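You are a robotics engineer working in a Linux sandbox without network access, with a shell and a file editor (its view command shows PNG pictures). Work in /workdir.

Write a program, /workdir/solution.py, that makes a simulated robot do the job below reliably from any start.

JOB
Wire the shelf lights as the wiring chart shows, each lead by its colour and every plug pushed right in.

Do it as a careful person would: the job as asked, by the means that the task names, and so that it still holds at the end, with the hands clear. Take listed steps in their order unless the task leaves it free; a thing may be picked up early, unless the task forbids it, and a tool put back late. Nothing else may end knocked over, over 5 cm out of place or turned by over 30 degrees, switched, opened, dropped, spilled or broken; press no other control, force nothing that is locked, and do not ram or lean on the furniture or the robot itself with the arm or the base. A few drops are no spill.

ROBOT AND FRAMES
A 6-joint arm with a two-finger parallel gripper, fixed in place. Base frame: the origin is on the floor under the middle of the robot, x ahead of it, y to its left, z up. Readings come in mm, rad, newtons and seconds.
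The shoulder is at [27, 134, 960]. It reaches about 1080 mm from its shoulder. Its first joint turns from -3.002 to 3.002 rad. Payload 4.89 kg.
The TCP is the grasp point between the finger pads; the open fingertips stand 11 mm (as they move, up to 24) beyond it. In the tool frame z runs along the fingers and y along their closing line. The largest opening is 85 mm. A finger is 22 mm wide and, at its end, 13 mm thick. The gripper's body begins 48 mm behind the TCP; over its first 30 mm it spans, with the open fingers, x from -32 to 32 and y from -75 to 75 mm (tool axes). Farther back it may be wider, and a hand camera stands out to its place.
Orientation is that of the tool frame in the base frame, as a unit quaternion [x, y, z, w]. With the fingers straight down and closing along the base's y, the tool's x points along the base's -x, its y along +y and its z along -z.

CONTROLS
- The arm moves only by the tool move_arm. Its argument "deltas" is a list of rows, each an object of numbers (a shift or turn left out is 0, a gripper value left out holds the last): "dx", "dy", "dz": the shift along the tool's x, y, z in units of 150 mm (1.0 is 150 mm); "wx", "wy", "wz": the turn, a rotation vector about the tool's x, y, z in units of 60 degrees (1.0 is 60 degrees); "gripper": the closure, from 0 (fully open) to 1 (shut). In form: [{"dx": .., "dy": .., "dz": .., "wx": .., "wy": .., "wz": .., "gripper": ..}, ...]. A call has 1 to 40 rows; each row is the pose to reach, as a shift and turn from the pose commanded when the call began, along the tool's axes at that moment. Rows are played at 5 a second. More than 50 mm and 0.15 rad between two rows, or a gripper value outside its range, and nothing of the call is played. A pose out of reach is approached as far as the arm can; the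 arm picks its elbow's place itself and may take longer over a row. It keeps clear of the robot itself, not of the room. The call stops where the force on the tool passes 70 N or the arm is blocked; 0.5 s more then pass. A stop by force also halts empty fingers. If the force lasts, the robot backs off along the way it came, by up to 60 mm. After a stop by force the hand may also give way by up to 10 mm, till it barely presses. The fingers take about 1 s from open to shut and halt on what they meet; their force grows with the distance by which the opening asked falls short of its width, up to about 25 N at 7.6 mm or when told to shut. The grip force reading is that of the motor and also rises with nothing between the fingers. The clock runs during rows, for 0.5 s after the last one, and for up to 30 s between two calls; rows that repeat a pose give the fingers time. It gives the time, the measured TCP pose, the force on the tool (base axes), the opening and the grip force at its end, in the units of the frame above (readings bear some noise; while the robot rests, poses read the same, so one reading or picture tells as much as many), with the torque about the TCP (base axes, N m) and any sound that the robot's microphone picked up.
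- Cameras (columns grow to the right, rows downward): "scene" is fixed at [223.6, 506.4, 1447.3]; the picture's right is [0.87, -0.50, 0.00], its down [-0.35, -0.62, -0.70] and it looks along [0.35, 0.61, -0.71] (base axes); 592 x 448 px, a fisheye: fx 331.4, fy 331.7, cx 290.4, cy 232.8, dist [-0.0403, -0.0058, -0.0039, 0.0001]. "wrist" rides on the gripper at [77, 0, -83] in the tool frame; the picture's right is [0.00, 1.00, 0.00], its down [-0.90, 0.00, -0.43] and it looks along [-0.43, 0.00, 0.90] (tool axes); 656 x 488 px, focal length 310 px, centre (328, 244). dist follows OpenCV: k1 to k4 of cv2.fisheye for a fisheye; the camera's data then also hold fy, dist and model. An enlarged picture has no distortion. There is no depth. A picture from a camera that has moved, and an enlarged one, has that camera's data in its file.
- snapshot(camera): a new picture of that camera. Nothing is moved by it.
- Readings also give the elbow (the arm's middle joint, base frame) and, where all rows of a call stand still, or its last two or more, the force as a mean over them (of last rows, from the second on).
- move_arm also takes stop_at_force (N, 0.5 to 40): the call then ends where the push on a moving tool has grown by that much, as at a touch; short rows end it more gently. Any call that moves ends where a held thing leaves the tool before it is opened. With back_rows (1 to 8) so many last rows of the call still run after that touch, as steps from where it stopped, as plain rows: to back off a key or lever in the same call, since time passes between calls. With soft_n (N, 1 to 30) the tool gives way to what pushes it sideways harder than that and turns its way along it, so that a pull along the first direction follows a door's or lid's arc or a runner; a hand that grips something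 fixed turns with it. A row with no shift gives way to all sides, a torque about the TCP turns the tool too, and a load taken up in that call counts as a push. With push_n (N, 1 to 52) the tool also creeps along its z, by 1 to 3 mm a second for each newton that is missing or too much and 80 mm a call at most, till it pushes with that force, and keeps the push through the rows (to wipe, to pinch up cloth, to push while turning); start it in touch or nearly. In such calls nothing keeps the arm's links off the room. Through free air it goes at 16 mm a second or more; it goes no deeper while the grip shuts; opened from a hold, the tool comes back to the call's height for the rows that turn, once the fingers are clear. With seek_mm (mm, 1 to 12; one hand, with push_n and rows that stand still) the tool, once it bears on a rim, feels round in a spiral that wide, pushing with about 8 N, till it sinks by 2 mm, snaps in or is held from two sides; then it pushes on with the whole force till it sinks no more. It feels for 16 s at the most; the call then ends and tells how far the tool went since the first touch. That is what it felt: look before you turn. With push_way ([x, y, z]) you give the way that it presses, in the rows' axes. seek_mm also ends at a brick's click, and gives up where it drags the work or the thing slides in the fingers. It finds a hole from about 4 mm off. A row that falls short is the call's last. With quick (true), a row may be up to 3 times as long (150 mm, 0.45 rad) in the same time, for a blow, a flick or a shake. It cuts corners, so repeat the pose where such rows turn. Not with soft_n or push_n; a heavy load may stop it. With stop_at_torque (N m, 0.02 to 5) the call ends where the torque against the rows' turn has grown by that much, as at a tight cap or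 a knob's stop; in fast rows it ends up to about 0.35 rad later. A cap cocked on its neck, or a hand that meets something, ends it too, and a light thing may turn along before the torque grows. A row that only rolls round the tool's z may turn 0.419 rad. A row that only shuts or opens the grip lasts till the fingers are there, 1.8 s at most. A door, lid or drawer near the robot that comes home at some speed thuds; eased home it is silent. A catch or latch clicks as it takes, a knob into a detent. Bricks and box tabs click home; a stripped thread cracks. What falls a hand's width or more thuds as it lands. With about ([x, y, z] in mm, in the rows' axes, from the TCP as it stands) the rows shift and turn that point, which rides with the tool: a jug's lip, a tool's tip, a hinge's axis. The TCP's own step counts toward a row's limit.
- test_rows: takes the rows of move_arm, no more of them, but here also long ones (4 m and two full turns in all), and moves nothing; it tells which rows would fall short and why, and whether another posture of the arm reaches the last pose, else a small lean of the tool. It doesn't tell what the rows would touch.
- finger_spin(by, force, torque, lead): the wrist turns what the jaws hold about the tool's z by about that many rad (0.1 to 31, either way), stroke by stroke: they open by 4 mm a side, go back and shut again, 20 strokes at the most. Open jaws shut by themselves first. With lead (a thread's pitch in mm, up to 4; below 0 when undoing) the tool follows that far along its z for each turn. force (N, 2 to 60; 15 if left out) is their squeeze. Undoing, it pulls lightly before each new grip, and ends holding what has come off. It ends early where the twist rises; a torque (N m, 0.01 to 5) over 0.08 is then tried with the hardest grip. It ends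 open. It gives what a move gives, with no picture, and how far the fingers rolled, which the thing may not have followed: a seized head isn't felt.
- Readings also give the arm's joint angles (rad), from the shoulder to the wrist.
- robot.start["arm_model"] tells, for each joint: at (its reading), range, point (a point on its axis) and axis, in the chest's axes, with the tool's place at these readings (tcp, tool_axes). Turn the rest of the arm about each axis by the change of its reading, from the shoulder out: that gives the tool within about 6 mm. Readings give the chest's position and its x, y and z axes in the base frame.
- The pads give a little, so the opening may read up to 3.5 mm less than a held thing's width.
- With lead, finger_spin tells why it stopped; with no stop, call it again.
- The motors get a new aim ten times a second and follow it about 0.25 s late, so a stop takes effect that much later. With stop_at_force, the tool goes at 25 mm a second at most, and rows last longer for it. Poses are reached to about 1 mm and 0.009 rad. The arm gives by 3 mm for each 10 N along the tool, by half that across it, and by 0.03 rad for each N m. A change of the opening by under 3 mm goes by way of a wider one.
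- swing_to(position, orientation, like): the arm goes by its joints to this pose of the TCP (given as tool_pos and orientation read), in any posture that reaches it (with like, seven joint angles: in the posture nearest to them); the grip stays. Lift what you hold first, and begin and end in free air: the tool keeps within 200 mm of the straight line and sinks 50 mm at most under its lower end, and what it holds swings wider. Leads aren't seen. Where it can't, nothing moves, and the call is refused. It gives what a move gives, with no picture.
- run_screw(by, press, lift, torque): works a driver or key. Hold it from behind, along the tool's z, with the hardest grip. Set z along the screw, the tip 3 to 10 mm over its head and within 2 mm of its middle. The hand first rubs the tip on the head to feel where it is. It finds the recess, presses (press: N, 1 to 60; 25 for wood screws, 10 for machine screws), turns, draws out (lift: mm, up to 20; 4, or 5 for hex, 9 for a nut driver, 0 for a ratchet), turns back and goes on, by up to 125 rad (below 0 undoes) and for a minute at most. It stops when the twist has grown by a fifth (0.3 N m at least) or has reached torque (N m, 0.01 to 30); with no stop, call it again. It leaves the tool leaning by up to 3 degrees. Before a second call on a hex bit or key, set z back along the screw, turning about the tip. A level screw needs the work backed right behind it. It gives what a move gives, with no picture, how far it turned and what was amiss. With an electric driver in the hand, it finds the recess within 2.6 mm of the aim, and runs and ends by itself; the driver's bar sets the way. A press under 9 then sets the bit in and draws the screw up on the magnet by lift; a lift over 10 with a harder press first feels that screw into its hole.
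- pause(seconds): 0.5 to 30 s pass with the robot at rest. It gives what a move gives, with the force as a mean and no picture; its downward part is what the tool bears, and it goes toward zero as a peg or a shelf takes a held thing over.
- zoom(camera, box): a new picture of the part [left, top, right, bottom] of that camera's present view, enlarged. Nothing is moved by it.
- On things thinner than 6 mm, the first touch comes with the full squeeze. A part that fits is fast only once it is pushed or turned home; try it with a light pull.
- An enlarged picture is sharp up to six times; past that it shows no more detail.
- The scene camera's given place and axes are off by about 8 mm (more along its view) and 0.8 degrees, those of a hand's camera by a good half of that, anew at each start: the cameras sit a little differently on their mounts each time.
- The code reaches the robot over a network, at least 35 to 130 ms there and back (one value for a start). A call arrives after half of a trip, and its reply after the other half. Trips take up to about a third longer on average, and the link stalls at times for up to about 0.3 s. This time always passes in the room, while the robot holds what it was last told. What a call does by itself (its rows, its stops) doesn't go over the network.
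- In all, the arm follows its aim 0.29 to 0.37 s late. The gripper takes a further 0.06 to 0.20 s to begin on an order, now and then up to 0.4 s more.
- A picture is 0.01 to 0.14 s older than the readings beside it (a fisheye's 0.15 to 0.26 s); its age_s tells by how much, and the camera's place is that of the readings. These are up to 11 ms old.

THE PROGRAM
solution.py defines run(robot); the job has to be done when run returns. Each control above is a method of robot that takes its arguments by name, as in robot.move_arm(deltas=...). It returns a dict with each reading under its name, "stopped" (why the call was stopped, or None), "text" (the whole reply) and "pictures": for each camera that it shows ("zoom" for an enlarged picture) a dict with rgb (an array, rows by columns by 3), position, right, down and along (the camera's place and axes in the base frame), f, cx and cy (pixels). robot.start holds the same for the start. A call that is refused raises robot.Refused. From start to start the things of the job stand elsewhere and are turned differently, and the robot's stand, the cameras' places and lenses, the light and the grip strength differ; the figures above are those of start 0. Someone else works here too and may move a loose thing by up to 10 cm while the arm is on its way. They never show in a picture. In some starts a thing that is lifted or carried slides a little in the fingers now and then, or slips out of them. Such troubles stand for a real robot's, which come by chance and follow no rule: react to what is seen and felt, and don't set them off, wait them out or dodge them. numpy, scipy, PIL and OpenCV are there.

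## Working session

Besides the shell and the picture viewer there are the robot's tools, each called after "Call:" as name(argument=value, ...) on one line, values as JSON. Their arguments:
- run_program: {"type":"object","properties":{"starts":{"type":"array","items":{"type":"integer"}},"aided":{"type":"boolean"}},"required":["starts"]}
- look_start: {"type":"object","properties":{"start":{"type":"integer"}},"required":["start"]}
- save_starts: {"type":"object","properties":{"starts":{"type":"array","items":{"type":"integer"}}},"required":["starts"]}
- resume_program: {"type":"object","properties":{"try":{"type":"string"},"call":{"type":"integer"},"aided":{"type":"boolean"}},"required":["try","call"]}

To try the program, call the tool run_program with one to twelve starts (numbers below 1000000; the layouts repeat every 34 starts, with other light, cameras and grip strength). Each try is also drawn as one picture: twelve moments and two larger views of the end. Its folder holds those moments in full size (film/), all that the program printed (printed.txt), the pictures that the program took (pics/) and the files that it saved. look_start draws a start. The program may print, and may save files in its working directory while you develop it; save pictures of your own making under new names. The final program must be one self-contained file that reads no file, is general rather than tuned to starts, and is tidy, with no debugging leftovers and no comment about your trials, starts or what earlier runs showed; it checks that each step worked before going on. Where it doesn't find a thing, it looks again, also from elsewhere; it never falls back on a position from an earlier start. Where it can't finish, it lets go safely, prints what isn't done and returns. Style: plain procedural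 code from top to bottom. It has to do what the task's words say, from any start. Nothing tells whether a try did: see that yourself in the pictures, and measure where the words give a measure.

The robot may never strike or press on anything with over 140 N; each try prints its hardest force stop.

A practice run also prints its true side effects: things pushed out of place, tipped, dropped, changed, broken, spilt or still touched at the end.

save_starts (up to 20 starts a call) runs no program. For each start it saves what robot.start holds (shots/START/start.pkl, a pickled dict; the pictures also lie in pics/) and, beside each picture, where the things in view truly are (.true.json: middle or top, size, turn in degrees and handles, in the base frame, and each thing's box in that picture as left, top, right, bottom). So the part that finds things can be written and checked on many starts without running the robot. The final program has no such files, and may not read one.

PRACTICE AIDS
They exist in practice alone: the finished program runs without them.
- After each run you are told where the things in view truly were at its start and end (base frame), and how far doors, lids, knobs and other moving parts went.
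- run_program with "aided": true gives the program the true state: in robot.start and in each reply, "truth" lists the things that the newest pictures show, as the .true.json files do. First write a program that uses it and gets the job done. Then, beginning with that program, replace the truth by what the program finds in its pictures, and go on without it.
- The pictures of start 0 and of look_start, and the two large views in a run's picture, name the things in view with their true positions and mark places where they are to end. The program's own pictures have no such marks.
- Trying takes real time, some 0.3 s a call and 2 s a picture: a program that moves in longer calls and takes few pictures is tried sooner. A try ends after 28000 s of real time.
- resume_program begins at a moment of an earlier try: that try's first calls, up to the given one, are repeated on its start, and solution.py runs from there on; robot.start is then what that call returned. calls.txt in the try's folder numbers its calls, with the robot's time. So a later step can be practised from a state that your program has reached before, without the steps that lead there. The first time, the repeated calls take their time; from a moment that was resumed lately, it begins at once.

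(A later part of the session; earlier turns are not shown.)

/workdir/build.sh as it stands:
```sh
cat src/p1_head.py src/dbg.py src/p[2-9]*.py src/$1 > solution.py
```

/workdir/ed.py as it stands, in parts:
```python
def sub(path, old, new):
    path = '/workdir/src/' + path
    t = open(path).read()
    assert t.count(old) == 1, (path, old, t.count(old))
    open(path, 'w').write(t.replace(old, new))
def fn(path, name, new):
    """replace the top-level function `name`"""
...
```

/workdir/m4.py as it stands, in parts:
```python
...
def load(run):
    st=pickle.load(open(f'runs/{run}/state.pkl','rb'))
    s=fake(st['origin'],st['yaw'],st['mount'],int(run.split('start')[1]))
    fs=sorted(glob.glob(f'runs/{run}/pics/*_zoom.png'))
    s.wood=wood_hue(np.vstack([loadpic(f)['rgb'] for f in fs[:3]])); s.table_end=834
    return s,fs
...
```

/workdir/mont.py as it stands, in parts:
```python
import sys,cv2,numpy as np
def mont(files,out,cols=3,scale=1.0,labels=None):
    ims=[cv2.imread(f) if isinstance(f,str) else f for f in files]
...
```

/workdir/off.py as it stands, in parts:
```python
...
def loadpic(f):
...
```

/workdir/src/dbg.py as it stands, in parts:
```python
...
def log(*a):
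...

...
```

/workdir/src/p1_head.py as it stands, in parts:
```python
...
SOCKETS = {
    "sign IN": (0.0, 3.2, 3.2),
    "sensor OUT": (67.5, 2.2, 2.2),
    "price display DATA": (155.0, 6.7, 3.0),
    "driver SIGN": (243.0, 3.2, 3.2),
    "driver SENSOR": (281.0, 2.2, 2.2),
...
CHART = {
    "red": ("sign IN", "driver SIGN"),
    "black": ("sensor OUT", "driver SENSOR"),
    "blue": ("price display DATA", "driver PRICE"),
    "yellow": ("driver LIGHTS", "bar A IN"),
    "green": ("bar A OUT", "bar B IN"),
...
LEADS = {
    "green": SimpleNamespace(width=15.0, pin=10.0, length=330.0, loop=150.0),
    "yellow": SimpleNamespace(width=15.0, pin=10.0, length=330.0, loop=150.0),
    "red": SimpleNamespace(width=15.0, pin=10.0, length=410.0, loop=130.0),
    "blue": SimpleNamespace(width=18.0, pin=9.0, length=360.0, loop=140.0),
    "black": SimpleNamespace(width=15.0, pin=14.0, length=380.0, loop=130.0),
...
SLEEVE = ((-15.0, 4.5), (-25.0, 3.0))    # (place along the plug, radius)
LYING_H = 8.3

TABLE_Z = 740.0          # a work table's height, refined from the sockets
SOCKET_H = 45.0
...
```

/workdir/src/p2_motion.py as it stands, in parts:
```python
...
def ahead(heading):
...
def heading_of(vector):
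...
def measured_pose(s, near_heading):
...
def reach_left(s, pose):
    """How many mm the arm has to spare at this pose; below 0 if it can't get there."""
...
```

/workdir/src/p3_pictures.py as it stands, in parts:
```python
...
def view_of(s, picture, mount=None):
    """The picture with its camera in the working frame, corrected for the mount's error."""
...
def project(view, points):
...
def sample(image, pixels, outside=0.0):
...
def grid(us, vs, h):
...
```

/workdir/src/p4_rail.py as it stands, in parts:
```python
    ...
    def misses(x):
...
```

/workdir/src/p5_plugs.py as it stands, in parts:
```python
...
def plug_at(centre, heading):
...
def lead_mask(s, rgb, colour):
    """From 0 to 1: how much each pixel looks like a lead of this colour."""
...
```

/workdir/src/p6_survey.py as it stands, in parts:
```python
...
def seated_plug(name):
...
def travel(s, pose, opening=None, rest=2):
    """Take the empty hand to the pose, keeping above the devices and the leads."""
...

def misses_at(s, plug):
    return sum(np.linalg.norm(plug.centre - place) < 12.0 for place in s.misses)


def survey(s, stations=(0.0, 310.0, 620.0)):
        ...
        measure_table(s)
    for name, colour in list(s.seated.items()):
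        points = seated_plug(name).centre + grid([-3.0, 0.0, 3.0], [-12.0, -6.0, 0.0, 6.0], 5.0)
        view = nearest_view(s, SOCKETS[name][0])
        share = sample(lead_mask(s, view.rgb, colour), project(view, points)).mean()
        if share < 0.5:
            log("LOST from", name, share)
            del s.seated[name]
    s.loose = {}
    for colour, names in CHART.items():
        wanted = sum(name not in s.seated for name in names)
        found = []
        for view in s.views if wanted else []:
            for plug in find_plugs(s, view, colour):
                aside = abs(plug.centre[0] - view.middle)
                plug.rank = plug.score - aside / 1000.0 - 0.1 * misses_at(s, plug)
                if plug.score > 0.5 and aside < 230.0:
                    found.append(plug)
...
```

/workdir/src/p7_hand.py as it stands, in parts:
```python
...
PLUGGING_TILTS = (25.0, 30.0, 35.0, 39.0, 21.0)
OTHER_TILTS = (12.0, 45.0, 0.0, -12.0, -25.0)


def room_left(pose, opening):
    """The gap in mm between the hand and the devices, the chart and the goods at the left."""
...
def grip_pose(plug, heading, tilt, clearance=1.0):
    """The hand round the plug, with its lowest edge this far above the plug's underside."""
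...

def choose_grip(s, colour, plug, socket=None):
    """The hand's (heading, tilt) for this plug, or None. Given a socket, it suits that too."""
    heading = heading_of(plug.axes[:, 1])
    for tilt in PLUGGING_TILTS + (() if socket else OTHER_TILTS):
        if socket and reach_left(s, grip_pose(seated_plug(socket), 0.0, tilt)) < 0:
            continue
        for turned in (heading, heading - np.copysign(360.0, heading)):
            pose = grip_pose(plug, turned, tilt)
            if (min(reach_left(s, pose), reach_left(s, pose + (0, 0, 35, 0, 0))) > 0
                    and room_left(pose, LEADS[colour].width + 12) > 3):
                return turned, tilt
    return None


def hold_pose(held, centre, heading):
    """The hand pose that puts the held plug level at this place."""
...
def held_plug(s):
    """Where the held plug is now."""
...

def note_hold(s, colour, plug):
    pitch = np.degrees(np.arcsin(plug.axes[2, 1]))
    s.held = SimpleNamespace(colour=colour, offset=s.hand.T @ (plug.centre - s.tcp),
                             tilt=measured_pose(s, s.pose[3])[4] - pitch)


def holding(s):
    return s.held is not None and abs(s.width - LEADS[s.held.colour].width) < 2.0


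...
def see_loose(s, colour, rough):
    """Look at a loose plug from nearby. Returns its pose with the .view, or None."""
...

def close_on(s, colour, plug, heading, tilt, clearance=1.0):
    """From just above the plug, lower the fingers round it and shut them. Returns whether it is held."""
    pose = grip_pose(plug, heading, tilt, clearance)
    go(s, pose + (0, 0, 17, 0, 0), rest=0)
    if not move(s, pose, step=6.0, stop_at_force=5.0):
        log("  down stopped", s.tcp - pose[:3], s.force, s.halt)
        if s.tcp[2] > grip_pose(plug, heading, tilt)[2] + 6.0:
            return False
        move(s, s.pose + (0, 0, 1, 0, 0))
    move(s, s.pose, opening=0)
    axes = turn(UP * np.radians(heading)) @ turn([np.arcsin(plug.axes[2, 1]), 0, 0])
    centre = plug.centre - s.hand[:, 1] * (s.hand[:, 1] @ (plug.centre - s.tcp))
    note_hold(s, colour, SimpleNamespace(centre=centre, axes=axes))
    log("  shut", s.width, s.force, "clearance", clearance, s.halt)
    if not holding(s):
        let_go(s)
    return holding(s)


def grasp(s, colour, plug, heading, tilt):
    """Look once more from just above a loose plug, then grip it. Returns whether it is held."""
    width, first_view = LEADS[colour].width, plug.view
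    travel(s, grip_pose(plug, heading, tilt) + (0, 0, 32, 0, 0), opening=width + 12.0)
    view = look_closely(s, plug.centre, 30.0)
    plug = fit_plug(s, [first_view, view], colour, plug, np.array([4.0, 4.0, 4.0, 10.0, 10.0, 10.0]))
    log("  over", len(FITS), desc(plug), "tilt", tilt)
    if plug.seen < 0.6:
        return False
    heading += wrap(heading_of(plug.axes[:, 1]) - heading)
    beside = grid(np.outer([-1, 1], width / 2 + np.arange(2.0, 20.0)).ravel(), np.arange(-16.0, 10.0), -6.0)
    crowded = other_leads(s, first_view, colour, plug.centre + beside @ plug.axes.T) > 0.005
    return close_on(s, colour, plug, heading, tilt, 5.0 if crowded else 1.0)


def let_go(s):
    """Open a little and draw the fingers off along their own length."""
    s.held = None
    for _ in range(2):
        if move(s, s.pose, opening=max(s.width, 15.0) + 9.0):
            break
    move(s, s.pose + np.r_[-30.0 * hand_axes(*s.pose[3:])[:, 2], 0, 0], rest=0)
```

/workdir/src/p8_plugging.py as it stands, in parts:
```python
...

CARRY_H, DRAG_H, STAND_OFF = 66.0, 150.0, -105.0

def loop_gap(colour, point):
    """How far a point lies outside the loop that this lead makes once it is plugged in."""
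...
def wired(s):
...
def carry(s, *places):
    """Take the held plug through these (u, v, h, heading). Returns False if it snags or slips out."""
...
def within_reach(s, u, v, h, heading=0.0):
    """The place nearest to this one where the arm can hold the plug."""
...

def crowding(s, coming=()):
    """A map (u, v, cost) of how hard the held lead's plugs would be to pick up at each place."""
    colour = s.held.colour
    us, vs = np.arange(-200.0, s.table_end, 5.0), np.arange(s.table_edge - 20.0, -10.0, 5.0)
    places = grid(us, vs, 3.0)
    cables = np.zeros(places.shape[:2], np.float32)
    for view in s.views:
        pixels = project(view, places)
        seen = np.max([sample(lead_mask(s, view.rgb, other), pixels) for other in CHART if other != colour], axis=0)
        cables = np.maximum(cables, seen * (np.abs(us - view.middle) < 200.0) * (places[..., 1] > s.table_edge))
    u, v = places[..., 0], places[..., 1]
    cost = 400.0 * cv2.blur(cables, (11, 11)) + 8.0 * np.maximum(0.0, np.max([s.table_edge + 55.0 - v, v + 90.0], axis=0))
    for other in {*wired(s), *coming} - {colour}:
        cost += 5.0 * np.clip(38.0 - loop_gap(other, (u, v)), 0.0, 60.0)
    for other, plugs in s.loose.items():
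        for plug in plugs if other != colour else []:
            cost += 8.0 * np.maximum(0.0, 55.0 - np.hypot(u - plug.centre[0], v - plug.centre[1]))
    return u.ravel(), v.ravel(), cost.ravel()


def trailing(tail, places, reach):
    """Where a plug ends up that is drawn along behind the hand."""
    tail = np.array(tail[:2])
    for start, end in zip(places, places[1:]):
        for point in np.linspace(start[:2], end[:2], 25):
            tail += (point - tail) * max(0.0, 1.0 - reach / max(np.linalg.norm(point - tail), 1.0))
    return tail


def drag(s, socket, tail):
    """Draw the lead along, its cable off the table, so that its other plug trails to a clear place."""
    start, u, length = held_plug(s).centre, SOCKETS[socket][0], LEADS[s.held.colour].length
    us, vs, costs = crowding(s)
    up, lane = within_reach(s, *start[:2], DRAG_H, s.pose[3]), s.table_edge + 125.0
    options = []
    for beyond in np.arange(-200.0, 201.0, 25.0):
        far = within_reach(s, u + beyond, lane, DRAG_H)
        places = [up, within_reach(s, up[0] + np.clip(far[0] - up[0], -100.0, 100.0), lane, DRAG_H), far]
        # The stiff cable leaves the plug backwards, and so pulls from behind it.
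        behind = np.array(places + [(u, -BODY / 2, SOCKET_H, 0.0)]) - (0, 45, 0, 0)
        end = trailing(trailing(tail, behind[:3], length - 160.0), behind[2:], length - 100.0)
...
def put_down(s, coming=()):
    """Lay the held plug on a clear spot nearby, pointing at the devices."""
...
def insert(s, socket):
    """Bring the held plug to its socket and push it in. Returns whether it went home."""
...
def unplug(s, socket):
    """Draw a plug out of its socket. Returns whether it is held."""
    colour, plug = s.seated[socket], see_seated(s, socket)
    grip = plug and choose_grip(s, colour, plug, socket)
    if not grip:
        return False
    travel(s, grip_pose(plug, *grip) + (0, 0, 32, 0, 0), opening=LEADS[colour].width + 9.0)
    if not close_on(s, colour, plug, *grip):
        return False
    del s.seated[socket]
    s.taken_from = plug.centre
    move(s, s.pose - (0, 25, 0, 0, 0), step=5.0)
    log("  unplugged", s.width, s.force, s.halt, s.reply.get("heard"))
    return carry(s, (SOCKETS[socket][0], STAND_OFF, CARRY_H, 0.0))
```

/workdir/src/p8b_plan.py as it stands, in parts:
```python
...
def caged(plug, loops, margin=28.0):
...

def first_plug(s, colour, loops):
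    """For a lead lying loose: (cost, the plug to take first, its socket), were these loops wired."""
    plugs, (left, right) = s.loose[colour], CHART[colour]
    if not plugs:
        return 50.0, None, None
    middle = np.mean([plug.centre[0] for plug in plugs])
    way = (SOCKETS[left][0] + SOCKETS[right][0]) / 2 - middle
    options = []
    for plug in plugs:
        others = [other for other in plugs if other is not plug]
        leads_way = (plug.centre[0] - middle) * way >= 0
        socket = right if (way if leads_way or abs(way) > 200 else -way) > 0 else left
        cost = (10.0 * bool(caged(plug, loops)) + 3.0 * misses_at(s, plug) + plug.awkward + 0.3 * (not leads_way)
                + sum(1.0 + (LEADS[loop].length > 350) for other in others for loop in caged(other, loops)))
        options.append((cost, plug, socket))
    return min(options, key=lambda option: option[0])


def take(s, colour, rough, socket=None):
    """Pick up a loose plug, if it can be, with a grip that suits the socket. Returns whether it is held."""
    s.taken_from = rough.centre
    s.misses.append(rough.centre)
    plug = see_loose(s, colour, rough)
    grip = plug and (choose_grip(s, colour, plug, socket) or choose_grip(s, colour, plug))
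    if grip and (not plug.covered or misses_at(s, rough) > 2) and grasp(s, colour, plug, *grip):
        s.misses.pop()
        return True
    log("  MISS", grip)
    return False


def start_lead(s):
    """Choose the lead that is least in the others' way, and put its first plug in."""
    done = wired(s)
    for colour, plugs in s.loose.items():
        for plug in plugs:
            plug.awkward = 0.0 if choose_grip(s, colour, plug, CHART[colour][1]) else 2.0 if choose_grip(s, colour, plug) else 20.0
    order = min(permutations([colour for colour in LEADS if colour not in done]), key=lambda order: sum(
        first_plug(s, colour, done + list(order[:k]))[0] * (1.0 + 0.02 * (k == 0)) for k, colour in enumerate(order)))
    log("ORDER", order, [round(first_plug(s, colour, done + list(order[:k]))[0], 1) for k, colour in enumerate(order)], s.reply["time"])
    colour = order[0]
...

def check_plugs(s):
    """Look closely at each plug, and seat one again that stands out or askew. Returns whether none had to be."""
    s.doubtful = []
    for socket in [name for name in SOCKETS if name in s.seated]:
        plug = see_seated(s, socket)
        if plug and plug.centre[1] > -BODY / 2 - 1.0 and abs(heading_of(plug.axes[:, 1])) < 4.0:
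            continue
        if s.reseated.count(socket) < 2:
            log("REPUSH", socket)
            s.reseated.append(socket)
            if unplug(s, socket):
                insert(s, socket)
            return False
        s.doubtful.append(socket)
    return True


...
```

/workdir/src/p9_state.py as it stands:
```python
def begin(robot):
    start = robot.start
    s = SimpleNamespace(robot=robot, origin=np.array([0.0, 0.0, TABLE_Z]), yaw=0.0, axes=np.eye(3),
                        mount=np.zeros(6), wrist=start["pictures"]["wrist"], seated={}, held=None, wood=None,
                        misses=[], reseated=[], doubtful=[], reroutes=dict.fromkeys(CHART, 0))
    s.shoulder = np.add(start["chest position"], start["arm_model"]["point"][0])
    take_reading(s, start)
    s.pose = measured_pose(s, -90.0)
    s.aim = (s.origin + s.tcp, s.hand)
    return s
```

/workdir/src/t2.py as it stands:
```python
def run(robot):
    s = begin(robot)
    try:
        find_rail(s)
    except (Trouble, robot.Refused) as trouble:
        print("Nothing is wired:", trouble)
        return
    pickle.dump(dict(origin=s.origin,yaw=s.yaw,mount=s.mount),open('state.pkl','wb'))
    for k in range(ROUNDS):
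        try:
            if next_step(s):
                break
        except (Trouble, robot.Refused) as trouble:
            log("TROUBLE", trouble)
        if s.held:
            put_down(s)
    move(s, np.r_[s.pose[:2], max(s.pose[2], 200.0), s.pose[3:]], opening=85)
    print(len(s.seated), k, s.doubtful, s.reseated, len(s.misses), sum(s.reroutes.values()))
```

View /workdir/v/a.jpg

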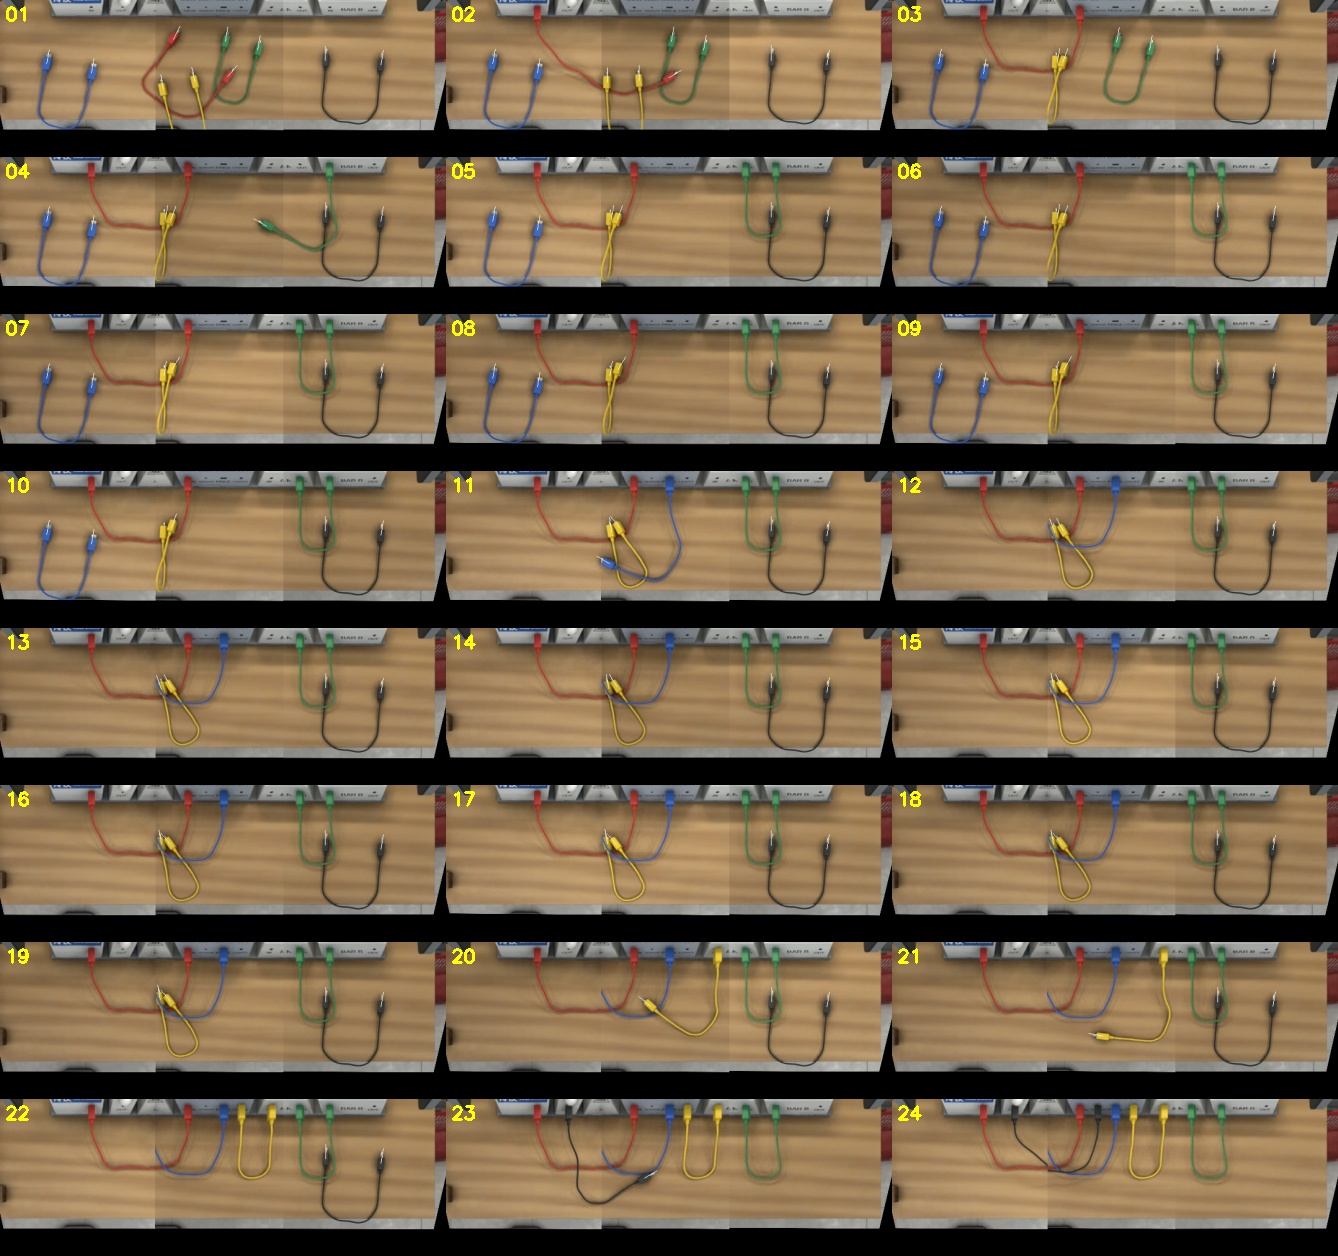

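```bash
cd /workdir && for r in 2 3 13 14 22 30; do echo == $r; grep -n -E "^SURVEY|^FIRST|^SECOND|REROUTE|MISS|down stopped|  near|hoist|drag|unplugged" runs/014_start$r/log.txt | sed -e 's/  */ /g' | grep -B9 -A2 "^[0-9]*:REROUTE" | cut -c1-150; done
```

```text
== 2
156:SECOND blue [ 273.51 -143.02 8.3 ] price display DATA 535.70
157: near 28 c=[ 272.33 -145.35 8.36] hd=94.1 pitch=0.5 roll=0.3 seen=0.53 err=0.11 sc=-1.00 cov 0.00
159: MISS (np.float64(94.10415972204423), 25.0)
161:SURVEY 11 fits so far 29
162:SECOND blue [ 272.22 -143.31 8.3 ] price display DATA 553.60
163: near 30 c=[ 272.22 -145.26 8.35] hd=93.7 pitch=0.8 roll=1.0 seen=0.59 err=0.12 sc=-1.00 cov 0.00
165: MISS (np.float64(93.73389988790713), 25.0)
167:SURVEY 12 fits so far 31
168:SECOND blue [ 273.22 -143.25 8.3 ] price display DATA 571.90
169:REROUTE blue driver PRICE
172: unplugged 18.10 [ 0.14 -0.14 -0.1 ] None pop
174: hoist (np.float64(110.0), np.float64(-170.0))
== 3
31: near 4 c=[ 217.67 -189.93 8.65] hd=90.3 pitch=-0.4 roll=18.2 seen=1.00 err=0.08 sc=-1.00 cov 0.00
33: down stopped [0.99 0.87 5.63] [-0.2 -0.5 0.6] stopped in row 4: the force on the tool changed by as much as was asked; the commanded pose now lies
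34: MISS (np.float64(90.26101823658514), 25.0)
40:SURVEY 3 fits so far 5
41:SECOND yellow [ 220.28 -192.43 8.3 ] driver LIGHTS 131.50
42: near 6 c=[ 218.21 -193.19 8.46] hd=100.0 pitch=6.7 roll=-14.2 seen=0.78 err=0.09 sc=-1.00 cov 0.03
44: MISS (np.float64(99.97245695196425), 25.0)
50:SURVEY 4 fits so far 7
51:SECOND yellow [ 219.46 -192.57 8.3 ] driver LIGHTS 152.10
52:REROUTE yellow bar A IN
55: unplugged 14.70 [ 0.2 0.5 -0.7] None pop
57: hoist (np.float64(195.0), np.float64(-100.0))
== 13
63:SURVEY 4 fits so far 9
64:SECOND green [416.67 -79.82 8.3 ] bar A OUT 203.40
65: near 10 c=[416.09 -78.91 8.04] hd=31.5 pitch=0.9 roll=0.3 seen=1.00 err=0.06 sc=-1.00 cov 0.00
78:SURVEY 5 fits so far 12
80:FIRST yellow [ 151.19 -190.74 8.3 ] bar A IN
81: near 13 c=[ 150.1 -190.23 8.24] hd=72.8 pitch=1.0 roll=0.1 seen=1.00 err=0.04 sc=-1.00 cov 0.00
84: drag [[150.0, -191.0, 150.0, 73.0], [250.0, -125.0, 150.0, 0.0], [422.0, -125.0, 150.0, 0.0]] tail -> [ 265.69 -103.17] 32.79
95:SURVEY 6 fits so far 15
96:SECOND yellow [227.28 -74.53 8.3 ] driver LIGHTS 310.30
97:REROUTE yellow bar A IN
100: unplugged 15.00 [ 0.07 -0.35 0.3 ] None pop
102: hoist (np.float64(225.0), np.float64(-150.0))
== 14
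157:SECOND blue [ 281.64 -160.03 8.3 ] price display DATA 563.30
158: near 28 c=[ 281.37 -158.78 8.41] hd=97.2 pitch=0.5 roll=-0.6 seen=0.42 err=0.10 sc=-1.00 cov 0.00
159: MISS None
161:SURVEY 11 fits so far 28
162:SECOND blue [ 281.57 -159.93 8.3 ] price display DATA 577.60
163: near 29 c=[ 281.19 -158.61 8.4 ] hd=97.1 pitch=1.0 roll=0.2 seen=0.46 err=0.11 sc=-1.00 cov 0.00
164: MISS None
166:SURVEY 12 fits so far 29
167:SECOND blue [ 281.6 -160.12 8.3 ] price display DATA 592.40
168:REROUTE blue driver PRICE
171: unplugged 18.00 [0.1 0.6 0. ] None pop
173: hoist (np.float64(110.0), np.float64(-170.0))
== 22
84: drag [[575.0, -56.0, 150.0, -23.0], [475.0, -125.0, 150.0, 0.0], [68.0, -125.0, 150.0, 0.0]] tail -> [ 287.26 -159.8 ] 0.00
96:SURVEY 6 fits so far 15
97:SECOND black [ 283.88 -161.62 8.3 ] driver SENSOR 331.20
98: near 16 c=[ 284.22 -160.89 7.97] hd=-60.9 pitch=-1.1 roll=-2.7 seen=0.91 err=0.13 sc=-1.00 cov 0.00
111:SURVEY 7 fits so far 18
113:FIRST green [491.56 -71. 8.3 ] bar B IN
114: near 19 c=[491.88 -70.83 8.06] hd=-27.7 pitch=-3.0 roll=-0.7 seen=1.00 err=0.06 sc=-1.00 cov 0.00
126:SURVEY 8 fits so far 21
127:SECOND green [ 405.91 -129.23 8.3 ] bar A OUT 422.10
128:REROUTE green bar B IN
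131: unplugged 15.20 [-0.2 0.4 0.3] None pop
133: hoist (np.float64(430.0), np.float64(-195.0))
== 30
156:SECOND blue [ 221.38 -189.61 8.3 ] price display DATA 518.60
157: near 28 c=[ 222.05 -192.11 8.34] hd=94.4 pitch=1.0 roll=5.0 seen=0.53 err=0.11 sc=-1.00 cov 0.00
159: MISS (np.float64(94.35101861392526), 25.0)
161:SURVEY 11 fits so far 29
162:SECOND blue [ 222.62 -189.51 8.3 ] price display DATA 536.90
163: near 30 c=[ 221.82 -192.01 8.32] hd=94.5 pitch=1.4 roll=-1.2 seen=0.58 err=0.15 sc=-1.00 cov 0.00
165: MISS (np.float64(94.49386431934398), 25.0)
167:SURVEY 12 fits so far 31
168:SECOND blue [ 222.39 -189.46 8.3 ] price display DATA 555.10
169:REROUTE blue driver PRICE
172: unplugged 18.10 [ 0.1 -0. 0.5] None pop
174: hoist (np.float64(110.0), np.float64(-170.0))
```

```bash
cd /workdir && python - <<'EOF'
from mont import mont
fs=['runs/014_start2/fit028.jpg','runs/014_start2/fit029.jpg','runs/014_start14/fit028.jpg','runs/014_start30/fit028.jpg','runs/014_start30/fit029.jpg','runs/014_start3/fit005.jpg','runs/014_start3/fit007.jpg','runs/014_start13/map06.jpg','runs/014_start22/map08.jpg']
mont(fs,'v/a.jpg',3,0.65)
EOF
```

```text
(no output)
```

View /workdir/v/a.jpg

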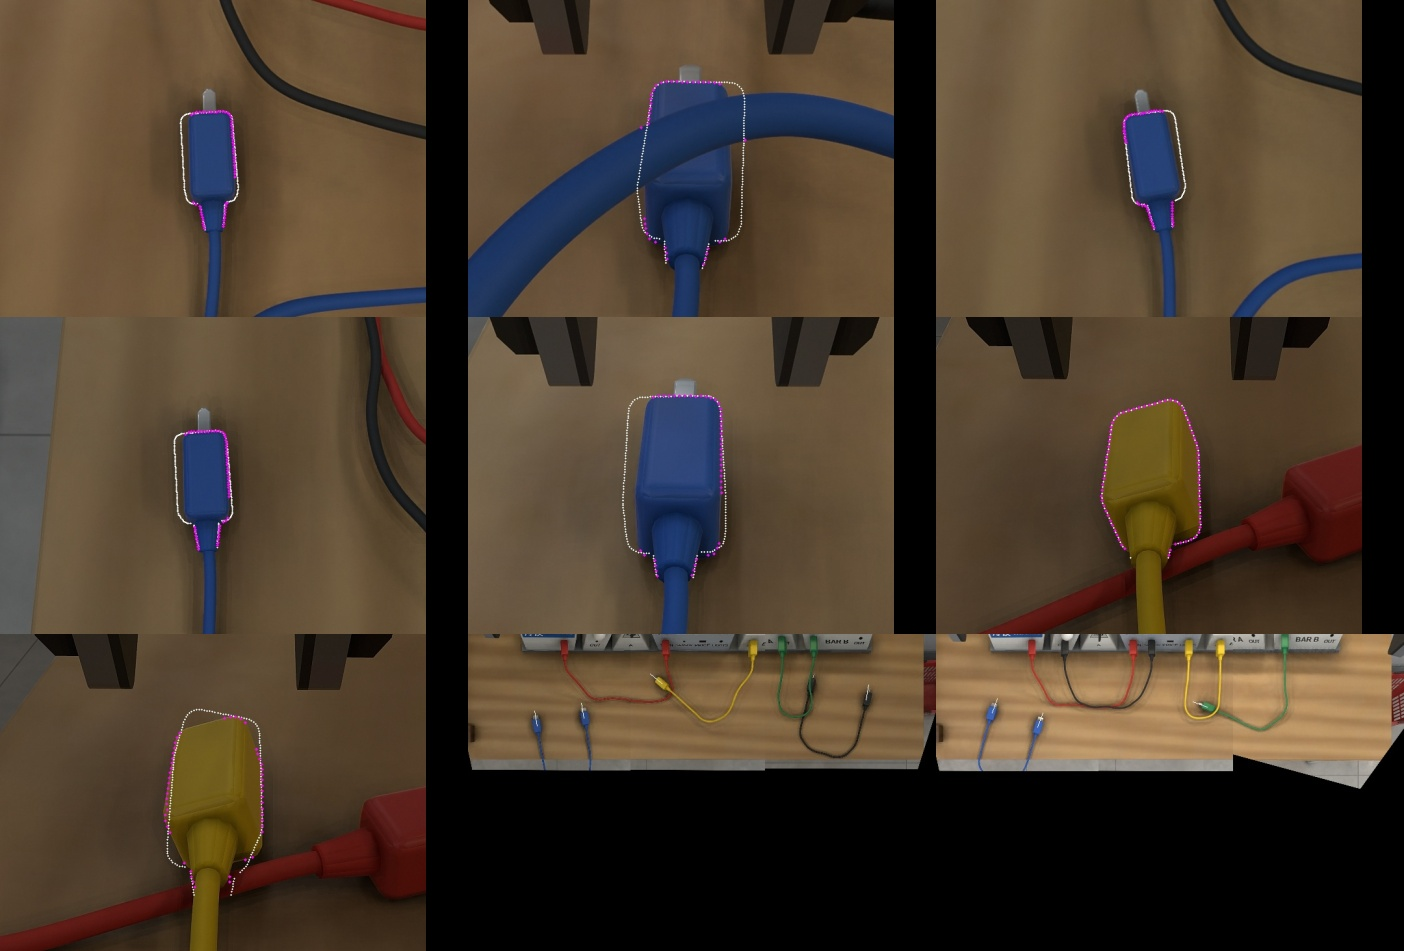

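```bash
cd /workdir && cat > hs.py <<'EOF'
import glob,re,sys
import numpy as np
for f in sorted(glob.glob(f'runs/{sys.argv[1]}_*/log.txt')):
    L=open(f).read().split('\n'); col=None
    for i,l in enumerate(L):
        m=re.match(r'(FIRST|REROUTE|STAGE) (\w+)',l)
        if m: col=m.group(2); head=l
        if l.startswith('  hoist'):
            nxt=next((x for x in L[i:] if x.startswith('  loose '+col)),'')
            sock=next((x for x in L[i:] if x.startswith('SECOND')),'')
            print(f.split('/')[1],col,re.sub(r'np.float64|  +','',l)[:60],'->',nxt[8+len(col):][:60])
sh=[]
for f in sorted(glob.glob(f'runs/{sys.argv[1]}_*/log.txt')):
    for l in open(f):
        if l.startswith('  held'):
            v=np.array(re.search(r'shift \[(.*?)\]',l).group(1).split(),float); sh.append(v)
            if np.abs(v).max()>1.5: print(f.split('/')[1],l.strip()[:170])
print(len(sh),np.abs(sh).mean(0))
EOF
python hs.py 014
```

```text
014_start13 yellow hoist ((225.0), (-150.0)) ->  [([286.0, -131.0], 60, 0.96)]
014_start13 black hoist ((280.0), (-190.0)) ->  [([219.0, -194.0], -60, 0.84)]
014_start14 black hoist ((280.0), (-190.0)) ->  [([221.0, -195.0], -60, 0.85)]
014_start14 blue hoist ((110.0), (-170.0)) ->  [([141.0, -181.0], 70, 0.99)]
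014_start17 blue hoist ((110.0), (-170.0)) ->  [([140.0, -179.0], 70, 0.93)]
014_start17 black hoist ((300.0), (-165.0)) ->  [([288.0, -172.0], -50, 0.92)]
014_start17 yellow hoist ((250.0), (-180.0)) -> 
014_start2 blue hoist ((110.0), (-170.0)) ->  [([147.0, -179.0], 70, 0.99)]
014_start22 green hoist ((430.0), (-195.0)) ->  [([455.0, -197.0], 90, 0.93)]
014_start3 yellow hoist ((195.0), (-100.0)) ->  [([255.0, -103.0], 50, 0.97)]
014_start30 blue hoist ((110.0), (-170.0)) ->  [([140.0, -181.0], 70, 0.99)]
014_start5 yellow hoist ((270.0), (-195.0)) ->  [([290.0, -188.0], 80, 0.96)]
014_start14 held 24 c=[ 281.38 -111.85   65.64] hd=0.2 pitch=-30.9 roll=0.1 seen=0.90 err=0.07 sc=-1.00 shift [0.8  1.57 0.28] w 15.00
014_start17 held 30 c=[ 281.3  -112.03   59.91] hd=-0.1 pitch=-17.2 roll=0.2 seen=0.89 err=0.06 sc=-1.00 shift [-0.01  2.05 -3.41] w 15.40
014_start5 held 45 c=[ 422.19 -111.63   62.  ] hd=0.3 pitch=-20.6 roll=-0.0 seen=1.00 err=0.03 sc=-1.00 shift [-0.13  2.72 -0.8 ] w 15.30
014_start7 held 30 c=[ 278.98 -111.47   66.06] hd=0.2 pitch=-32.8 roll=-0.2 seen=1.00 err=0.02 sc=-1.00 shift [-1.04  1.8  -0.06] w 15.10
014_start8 held 24 c=[ 157.12 -111.46   63.07] hd=0.1 pitch=-19.2 roll=-0.2 seen=1.00 err=0.04 sc=-1.00 shift [ 1.59  0.73 -0.39] w 18.00
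014_start9 held 27 c=[  67.94 -111.64   62.37] hd=-0.2 pitch=-18.0 roll=-0.0 seen=0.92 err=0.05 sc=-1.00 shift [-0.61  1.82 -1.03] w 14.80
127 [0.50393701 0.39354331 0.42480315]
```

```bash
cd /workdir && cp -r src src_014 && python - <<'EOF'
from ed import *
# ---- survey: maps and crossings
sub('p6_survey.py', '''def misses_at(s, plug):''', '''def map_leads(s):
    """Map where each lead shows on the table, at 1 mm, and note which lies on which."""
    s.places = grid(np.arange(-200.0, s.table_end), np.arange(s.table_edge, -10.0), 3.0)
    nearest = np.argmin([np.abs(s.places[..., 0] - view.middle) for view in s.views], axis=0)
    s.maps, s.on_top = {}, set()
    for colour in CHART:
        seen = [sample(lead_mask(s, view.rgb, colour), project(view, s.places)) for view in s.views]
        s.maps[colour] = ndimage.binary_opening(np.choose(nearest, seen) > 0.5, np.ones((2, 2)))
    for lower in CHART:
        # Where one lead crosses another, it cuts the lower one's picture in two.
        labels, count = ndimage.label(s.maps[lower], np.ones((3, 3)))
        pieces = [labels == k for k in range(1, count + 1) if (labels == k).sum() > 40]
        between = sum(ndimage.distance_transform_edt(~piece) < 15.0 for piece in pieces) > 1
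        s.on_top |= {(upper, lower) for upper in CHART if upper != lower and (s.maps[upper] & between).sum() > 20}


def misses_at(s, plug):''')
sub('p6_survey.py', '''    s.loose = {}
''', '''    map_leads(s)
    log("  on top", s.on_top)
    s.loose = {}
''')
# ---- hand
fn('p7_hand.py', 'choose_grip', '''
def choose_grip(s, plug, sockets=(), tilts=PLUGGING_TILTS):
    """The hand's (heading, tilt) for gripping this plug and taking it to the sockets, or None."""
    heading = heading_of(plug.axes[:, 1])
    for tilt in tilts:
        if any(reach_left(s, grip_pose(seated_plug(socket), 0.0, tilt)) < 0 for socket in sockets):
            continue
        for turned in (heading, heading - np.copysign(360.0, heading)):
            pose = grip_pose(plug, turned, tilt)
            if min(reach_left(s, pose), reach_left(s, pose + (0, 0, 35, 0, 0))) > 0 and room_left(pose, 30.0) > 3:
                return turned, tilt
    return None


def any_grip(s, plug):
    return choose_grip(s, plug) or choose_grip(s, plug, tilts=OTHER_TILTS)
''')
sub('p7_hand.py', 'OTHER_TILTS = (12.0, 45.0, 0.0, -12.0, -25.0)', 'OTHER_TILTS = (12.0, 45.0, 0.0, -12.0, -25.0)\nCABLE_TILTS = (0.0, 10.0, -10.0, 20.0, -20.0, 30.0)')
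fn('p7_hand.py', 'note_hold', '''
def note_hold(s, plug):
    pitch = np.degrees(np.arcsin(plug.axes[2, 1]))
    s.held.offset, s.held.tilt = s.hand.T @ (plug.centre - s.tcp), measured_pose(s, s.pose[3])[4] - pitch
''')
sub('p7_hand.py', 'abs(s.width - LEADS[s.held.colour].width) < 2.0', 'abs(s.width - s.held.width) < 2.0')
sub('p7_hand.py', '            note_hold(s, colour, plug)\n', '            note_hold(s, plug)\n')
sub('p7_hand.py', 'def close_on(s, colour, plug, heading, tilt, clearance=1.0):', 'def close_on(s, colour, width, plug, heading, tilt, clearance=1.0):')
sub('p7_hand.py', '''    note_hold(s, colour, SimpleNamespace(centre=centre, axes=axes))
''', '''    s.held, s.taken_from = SimpleNamespace(colour=colour, width=width), centre
    note_hold(s, SimpleNamespace(centre=centre, axes=axes))
''')
sub('p7_hand.py', 'return close_on(s, colour, plug, heading, tilt, 5.0', 'return close_on(s, colour, width, plug, heading, tilt, 5.0')
sub('p7_hand.py', '''def let_go(s):''', '''def find_pinch(s, colour):
    """A stretch of this lead's cable with room for the fingers, heading for its nearer plug; or None."""
    points, taken = s.places[s.maps[colour]], np.any(list(s.maps.values()), axis=0).astype(np.float32)
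    fingers = grid(np.outer([-1, 1], np.arange(7.0, 29.0)).ravel(), np.arange(-15.0, 16.0), 0.0)
    options = []
    for point in points[::15]:
        near = points[np.linalg.norm(points - point, axis=1) < 15.0]
        centre = np.r_[near.mean(0)[:2], LYING_H]
        along = np.linalg.svd(near - near.mean(0), full_matrices=False)[2][0]
        if not 70 < len(near) < 220 or centre[1] < s.table_edge + 12.0:
            continue
        to_plug = min((plug.centre - centre for plug in s.loose[colour]), key=np.linalg.norm, default=along)
        pinch = plug_at(centre, heading_of(along if along @ to_plug > 0 else -along))
        pinch.grip = choose_grip(s, pinch, tilts=CABLE_TILTS)
        if pinch.grip and not sample(taken, (centre + fingers @ pinch.axes.T - s.places[0, 0])[..., :2]).any():
            options.append((abs(np.linalg.norm(to_plug) - 70.0) + 300.0 * len(caged(pinch, wired(s), 15.0))
                            + 50.0 * misses_at(s, pinch), pinch))
    return min(options, key=lambda option: option[0])[1] if options else None


def let_go(s):''')
sub('p1_head.py', 'LYING_H = 8.3\n', 'LYING_H = 8.3\nCABLE = 4.5\n')
# ---- plugging
fn('p8_plugging.py', 'trailing', '')
fn('p8_plugging.py', 'drag', '')
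sub('p8_plugging.py', 'CARRY_H, DRAG_H, STAND_OFF', 'CARRY_H, CLEAR_H, STAND_OFF')
fn('p8_plugging.py', 'crowding', '''
def crowding(s, coming=()):
    """Places (u, v) on the table, and how hard a plug of the held lead would be to pick up at each."""
    colour = s.held.colour
    u, v = s.places[::5, ::5, 0], s.places[::5, ::5, 1]
    cables = np.any([s.maps[other] for other in CHART if other != colour], axis=0).astype(np.float32)
    cost = 400.0 * cv2.GaussianBlur(cables, (0, 0), 18.0)[::5, ::5]
    cost = cost + 8.0 * np.maximum(0.0, np.max([s.table_edge + 55.0 - v, v + 90.0, -90.0 - u, u - s.table_end + 80.0], axis=0))
    for other in {*wired(s), *coming} - {colour}:
        cost += 5.0 * np.clip(38.0 - loop_gap(other, (u, v)), 0.0, 60.0)
    for other, plugs in s.loose.items():
        for plug in plugs if other != colour else []:
            cost += 8.0 * np.maximum(0.0, 55.0 - np.hypot(u - plug.centre[0], v - plug.centre[1]))
    return u.ravel(), v.ravel(), cost.ravel()


def lift_lead(s):
    """Raise the held lead till all of it hangs clear of the table. Returns False if it snags or slips out."""
    u, v, h = held_plug(s).centre
    return carry(s, (u, v, max(h, 35.0), s.pose[3]), within_reach(s, u, v, CLEAR_H, s.pose[3]),
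                 within_reach(s, u, STAND_OFF, LEADS[s.held.colour].length + 15.0))


def choose_landing(s):
    """Which socket the held plug is to go to, and the place for the lead's other plug: (socket, u, v)."""
    colour, length = s.held.colour, LEADS[s.held.colour].length
    us, vs, crowd = crowding(s)
    for place in s.misses:
        crowd += 3.0 * np.maximum(0.0, 40.0 - np.hypot(us - place[0], vs - place[1]))
    options = []
    for side, socket, other in ((1, *CHART[colour]), (-1, *CHART[colour][::-1])):
        u = SOCKETS[socket][0]
        fits = reach_left(s, hold_pose(s.held, seated_plug(socket).centre, 0.0)) > 0
        costs = (crowd + 2.0 * np.abs(np.hypot(us - u, vs) - 0.68 * length) + 1000.0 * (not fits)
                 + 5.0 * np.maximum(0.0, 0.3 * length - (us - u) * side) + 0.05 * abs(u - s.tcp[0]))
        for k in np.argsort(costs)[:120:6]:
            grip = choose_grip(s, plug_at((us[k], vs[k], LYING_H), -85.0 * side), [other])
            options.append((costs[k] + 150.0 * (not grip), socket, us[k], vs[k]))
    log("  landing", min(options))
    return min(options)[1:]
''')
fn('p8_plugging.py', 'hoist', '''
def lay_and_insert(s):
    """Lift the held lead, lay its other plug down on a clear place, and put the held plug in."""
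    socket, u, v = choose_landing(s)
    length, way = LEADS[s.held.colour].length, np.sign(SOCKETS[socket][0] - u)
    log("  hoist", (u, v), socket)
    # The stiff cable leaves the plug backwards, so its end hangs well behind the hand.
    steps = ((-45.0, 65.0, length + 15.0), (0.1 * length, 55.0, 0.85 * length), (0.4 * length, 50.0, CLEAR_H))
    if lift_lead(s) and carry(s, *[within_reach(s, u + way * du, v + dv, h) for du, dv, h in steps]):
        insert(s, socket)


def lay_straight(s):
    """Lift a lead that is held by its cable, and lay it down along the clearest part of the table."""
    length = LEADS[s.held.colour].length
    us, vs, costs = (values.reshape(s.places[::5, ::5].shape[:2]) for values in crowding(s))
    span = int(0.85 * length / 5.0)
    costs = costs[:, :-span] + costs[:, span:] + 0.1 * np.abs(us[:, :-span] - 200.0)
    row, column = np.unravel_index(np.argmin(costs), costs.shape)
    u, v = us[row, column + span], vs[row, column]
    log("  straight", u, v)
    steps = ((45.0, length + 15.0), (0.45 * length, CLEAR_H), (0.7 * length, 20.0))
    if lift_lead(s) and carry(s, *[within_reach(s, u - du, v, h, 90.0) for du, h in steps]):
        let_go(s)
''')
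sub('p8_plugging.py', '''    grip = plug and choose_grip(s, colour, plug, socket)
''', '''    grip = plug and choose_grip(s, plug, [socket])
''')
sub('p8_plugging.py', 'if not close_on(s, colour, plug, *grip):', 'if not close_on(s, colour, LEADS[colour].width, plug, *grip):')
sub('p8_plugging.py', '''    s.taken_from = plug.centre
''', '')
# ---- plan
t = open('src/p8b_plan.py').read()
t = t[:t.index('def first_plug')] + '''def first_plug(s, colour, loops):
    """For a lead lying loose: the plug to take first were these loops wired, and a cost for its trouble."""
    options = []
    for plug in s.loose[colour]:
        cost = 10.0 * bool(caged(plug, loops)) + 5.0 * misses_at(s, plug) + plug.awkward
        for other in s.loose[colour]:
            if other is not plug:
                cost += sum(1.0 + (LEADS[loop].length > 350) for loop in caged(other, loops))
        options.append((plug, cost + abs(plug.centre[0] - 300.0) / 2000.0))
    return min(options, key=lambda option: option[1], default=(None, 50.0))


def out_of_hand(s, plug):
    return misses_at(s, plug) > 1 or not any_grip(s, plug)


def take(s, colour, rough, sockets=()):
    """Pick up a loose plug, with a grip that suits the sockets if there is one. Returns whether it is held."""
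    s.misses.append(rough.centre)
    plug = see_loose(s, colour, rough)
    grip = plug and (choose_grip(s, plug, sockets) or any_grip(s, plug))
    if grip and (not plug.covered or misses_at(s, rough) > 2) and grasp(s, colour, plug, *grip):
        s.misses.pop()
        return True
    log("  MISS", grip)
    return False


def free_lead(s, colour):
    """Lay a lead out afresh by its cable, if none of its plugs can be had. Returns whether that was tried."""
    if any(not (out_of_hand(s, plug) or caged(plug, wired(s))) for plug in s.loose[colour]):
        return False
    if s.relaid.count(colour) > 3 or any((other, colour) in s.on_top for other in CHART if other not in wired(s)):
        return False
    pinch = find_pinch(s, colour)
    log("PINCH", colour, pinch and pinch.centre, pinch and pinch.grip)
    if pinch is None:
        return False
    s.relaid.append(colour)
    s.misses.append(pinch.centre)
    travel(s, grip_pose(pinch, *pinch.grip) + (0, 0, 32, 0, 0), opening=26.0)
    if close_on(s, colour, CABLE, pinch, *pinch.grip):
        lay_straight(s)
    return True


def start_lead(s):
    """Choose the lead that is least in the others' way, and put its first plug in."""
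    done = wired(s)
    left = [colour for colour in LEADS if colour not in done]
    if any(free_lead(s, colour) for colour in left):
        return
    for colour in left:
        for plug in s.loose[colour]:
            plug.awkward = 0.0 if choose_grip(s, plug, CHART[colour]) else 2.0 if any_grip(s, plug) else 20.0

    def trouble(order):
        return sum(first_plug(s, colour, done + list(order[:k]))[1] * (1.0 + 0.02 * (k == 0))
                   + 12.0 * sum((later, colour) in s.on_top for later in order[k + 1:]) for k, colour in enumerate(order))

    colour, *others = min(permutations(left), key=trouble)
    log("ORDER", colour, others, trouble([colour] + others), s.reply["time"])
    for other in others:
        # A lead whose plugs would both end up under the new loop is first moved aside.
        plug, cost = first_plug(s, other, done)
        if first_plug(s, other, done + [colour])[1] > cost + 6.0 and caged(plug, [colour]) and not out_of_hand(s, plug):
            log("STAGE", other, plug.centre)
            if take(s, other, plug):
                put_down(s, [colour])
            return
    plug, _ = first_plug(s, colour, done)
    log("FIRST", colour, plug and plug.centre)
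    if plug and take(s, colour, plug, CHART[colour]):
        lay_and_insert(s)


def finish_lead(s, colour):
    """Put in a lead's second plug; if that can't be had, unplug the lead and lay it out afresh."""
    first, socket = sorted(CHART[colour], key=lambda name: name not in s.seated)
    plug = s.loose[colour][0] if s.loose[colour] else None
    log("SECOND", colour, plug and plug.centre, socket, s.reply["time"])
    if plug is None or out_of_hand(s, plug) or (caged(plug, wired(s), 0.0) and colour not in s.relaid):
        log("REROUTE", colour, first)
        s.relaid.append(colour)
        if unplug(s, first):
            lay_and_insert(s)
    elif take(s, colour, plug, [socket]):
        start, heading = held_plug(s).centre, s.pose[3]
        halfway = (start[:2] + (SOCKETS[socket][0], STAND_OFF)) / 2
        if carry(s, (*(start - 15.0 * ahead(heading))[:2], 35.0, heading), (*halfway, CARRY_H, heading / 3)):
            insert(s, socket)


''' + t[t.index('def check_plugs'):]
open('src/p8b_plan.py', 'w').write(t)
sub('p9_state.py', 'reroutes=dict.fromkeys(CHART, 0)', 'relaid=[]')
sub('t2.py', 'sum(s.reroutes.values())', 's.relaid')
EOF
cat > m5.py <<'EOF'
from m4 import *
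def at_survey(run, n):
    s,fs=load(run)
    big=[f for f in fs if view_of(s,loadpic(f)).place[2]>300 and view_of(s,loadpic(f)).f<900]
    s.views=[view_of(s,loadpic(f)) for f in big[3*(n-1):3*n]]
    s.views.sort(key=lambda v:v.place[0])
    for v,u in zip(s.views,(0,310,620)): v.middle=u
    return s
if __name__=='__main__':
    ims=[];names=[]
    for r in (2,3,5,7,8,9,10,13,14,17,22,30):
        s=at_survey(f'014_start{r}',1); t=time.time(); map_leads(s); print(r,s.on_top,round(time.time()-t,2))
        ims.append(f'runs/014_start{r}/map01.jpg'); names.append(str(r))
    mont(ims,'v/a.jpg',2,0.9,names)
EOF
python m5.py
```

```text
2 {('green', 'red')} 0.9
3 set() 0.86
5 {('red', 'green'), ('blue', 'black'), ('yellow', 'red')} 1.16
7 {('red', 'green')} 1.06
8 {('green', 'red')} 1.11
9 {('black', 'green')} 1.19
10 {('yellow', 'red')} 1.12
13 {('yellow', 'red'), ('green', 'red')} 1.14
14 {('green', 'red')} 1.08
17 set() 1.05
22 {('red', 'green')} 1.0
30 set() 0.95
```

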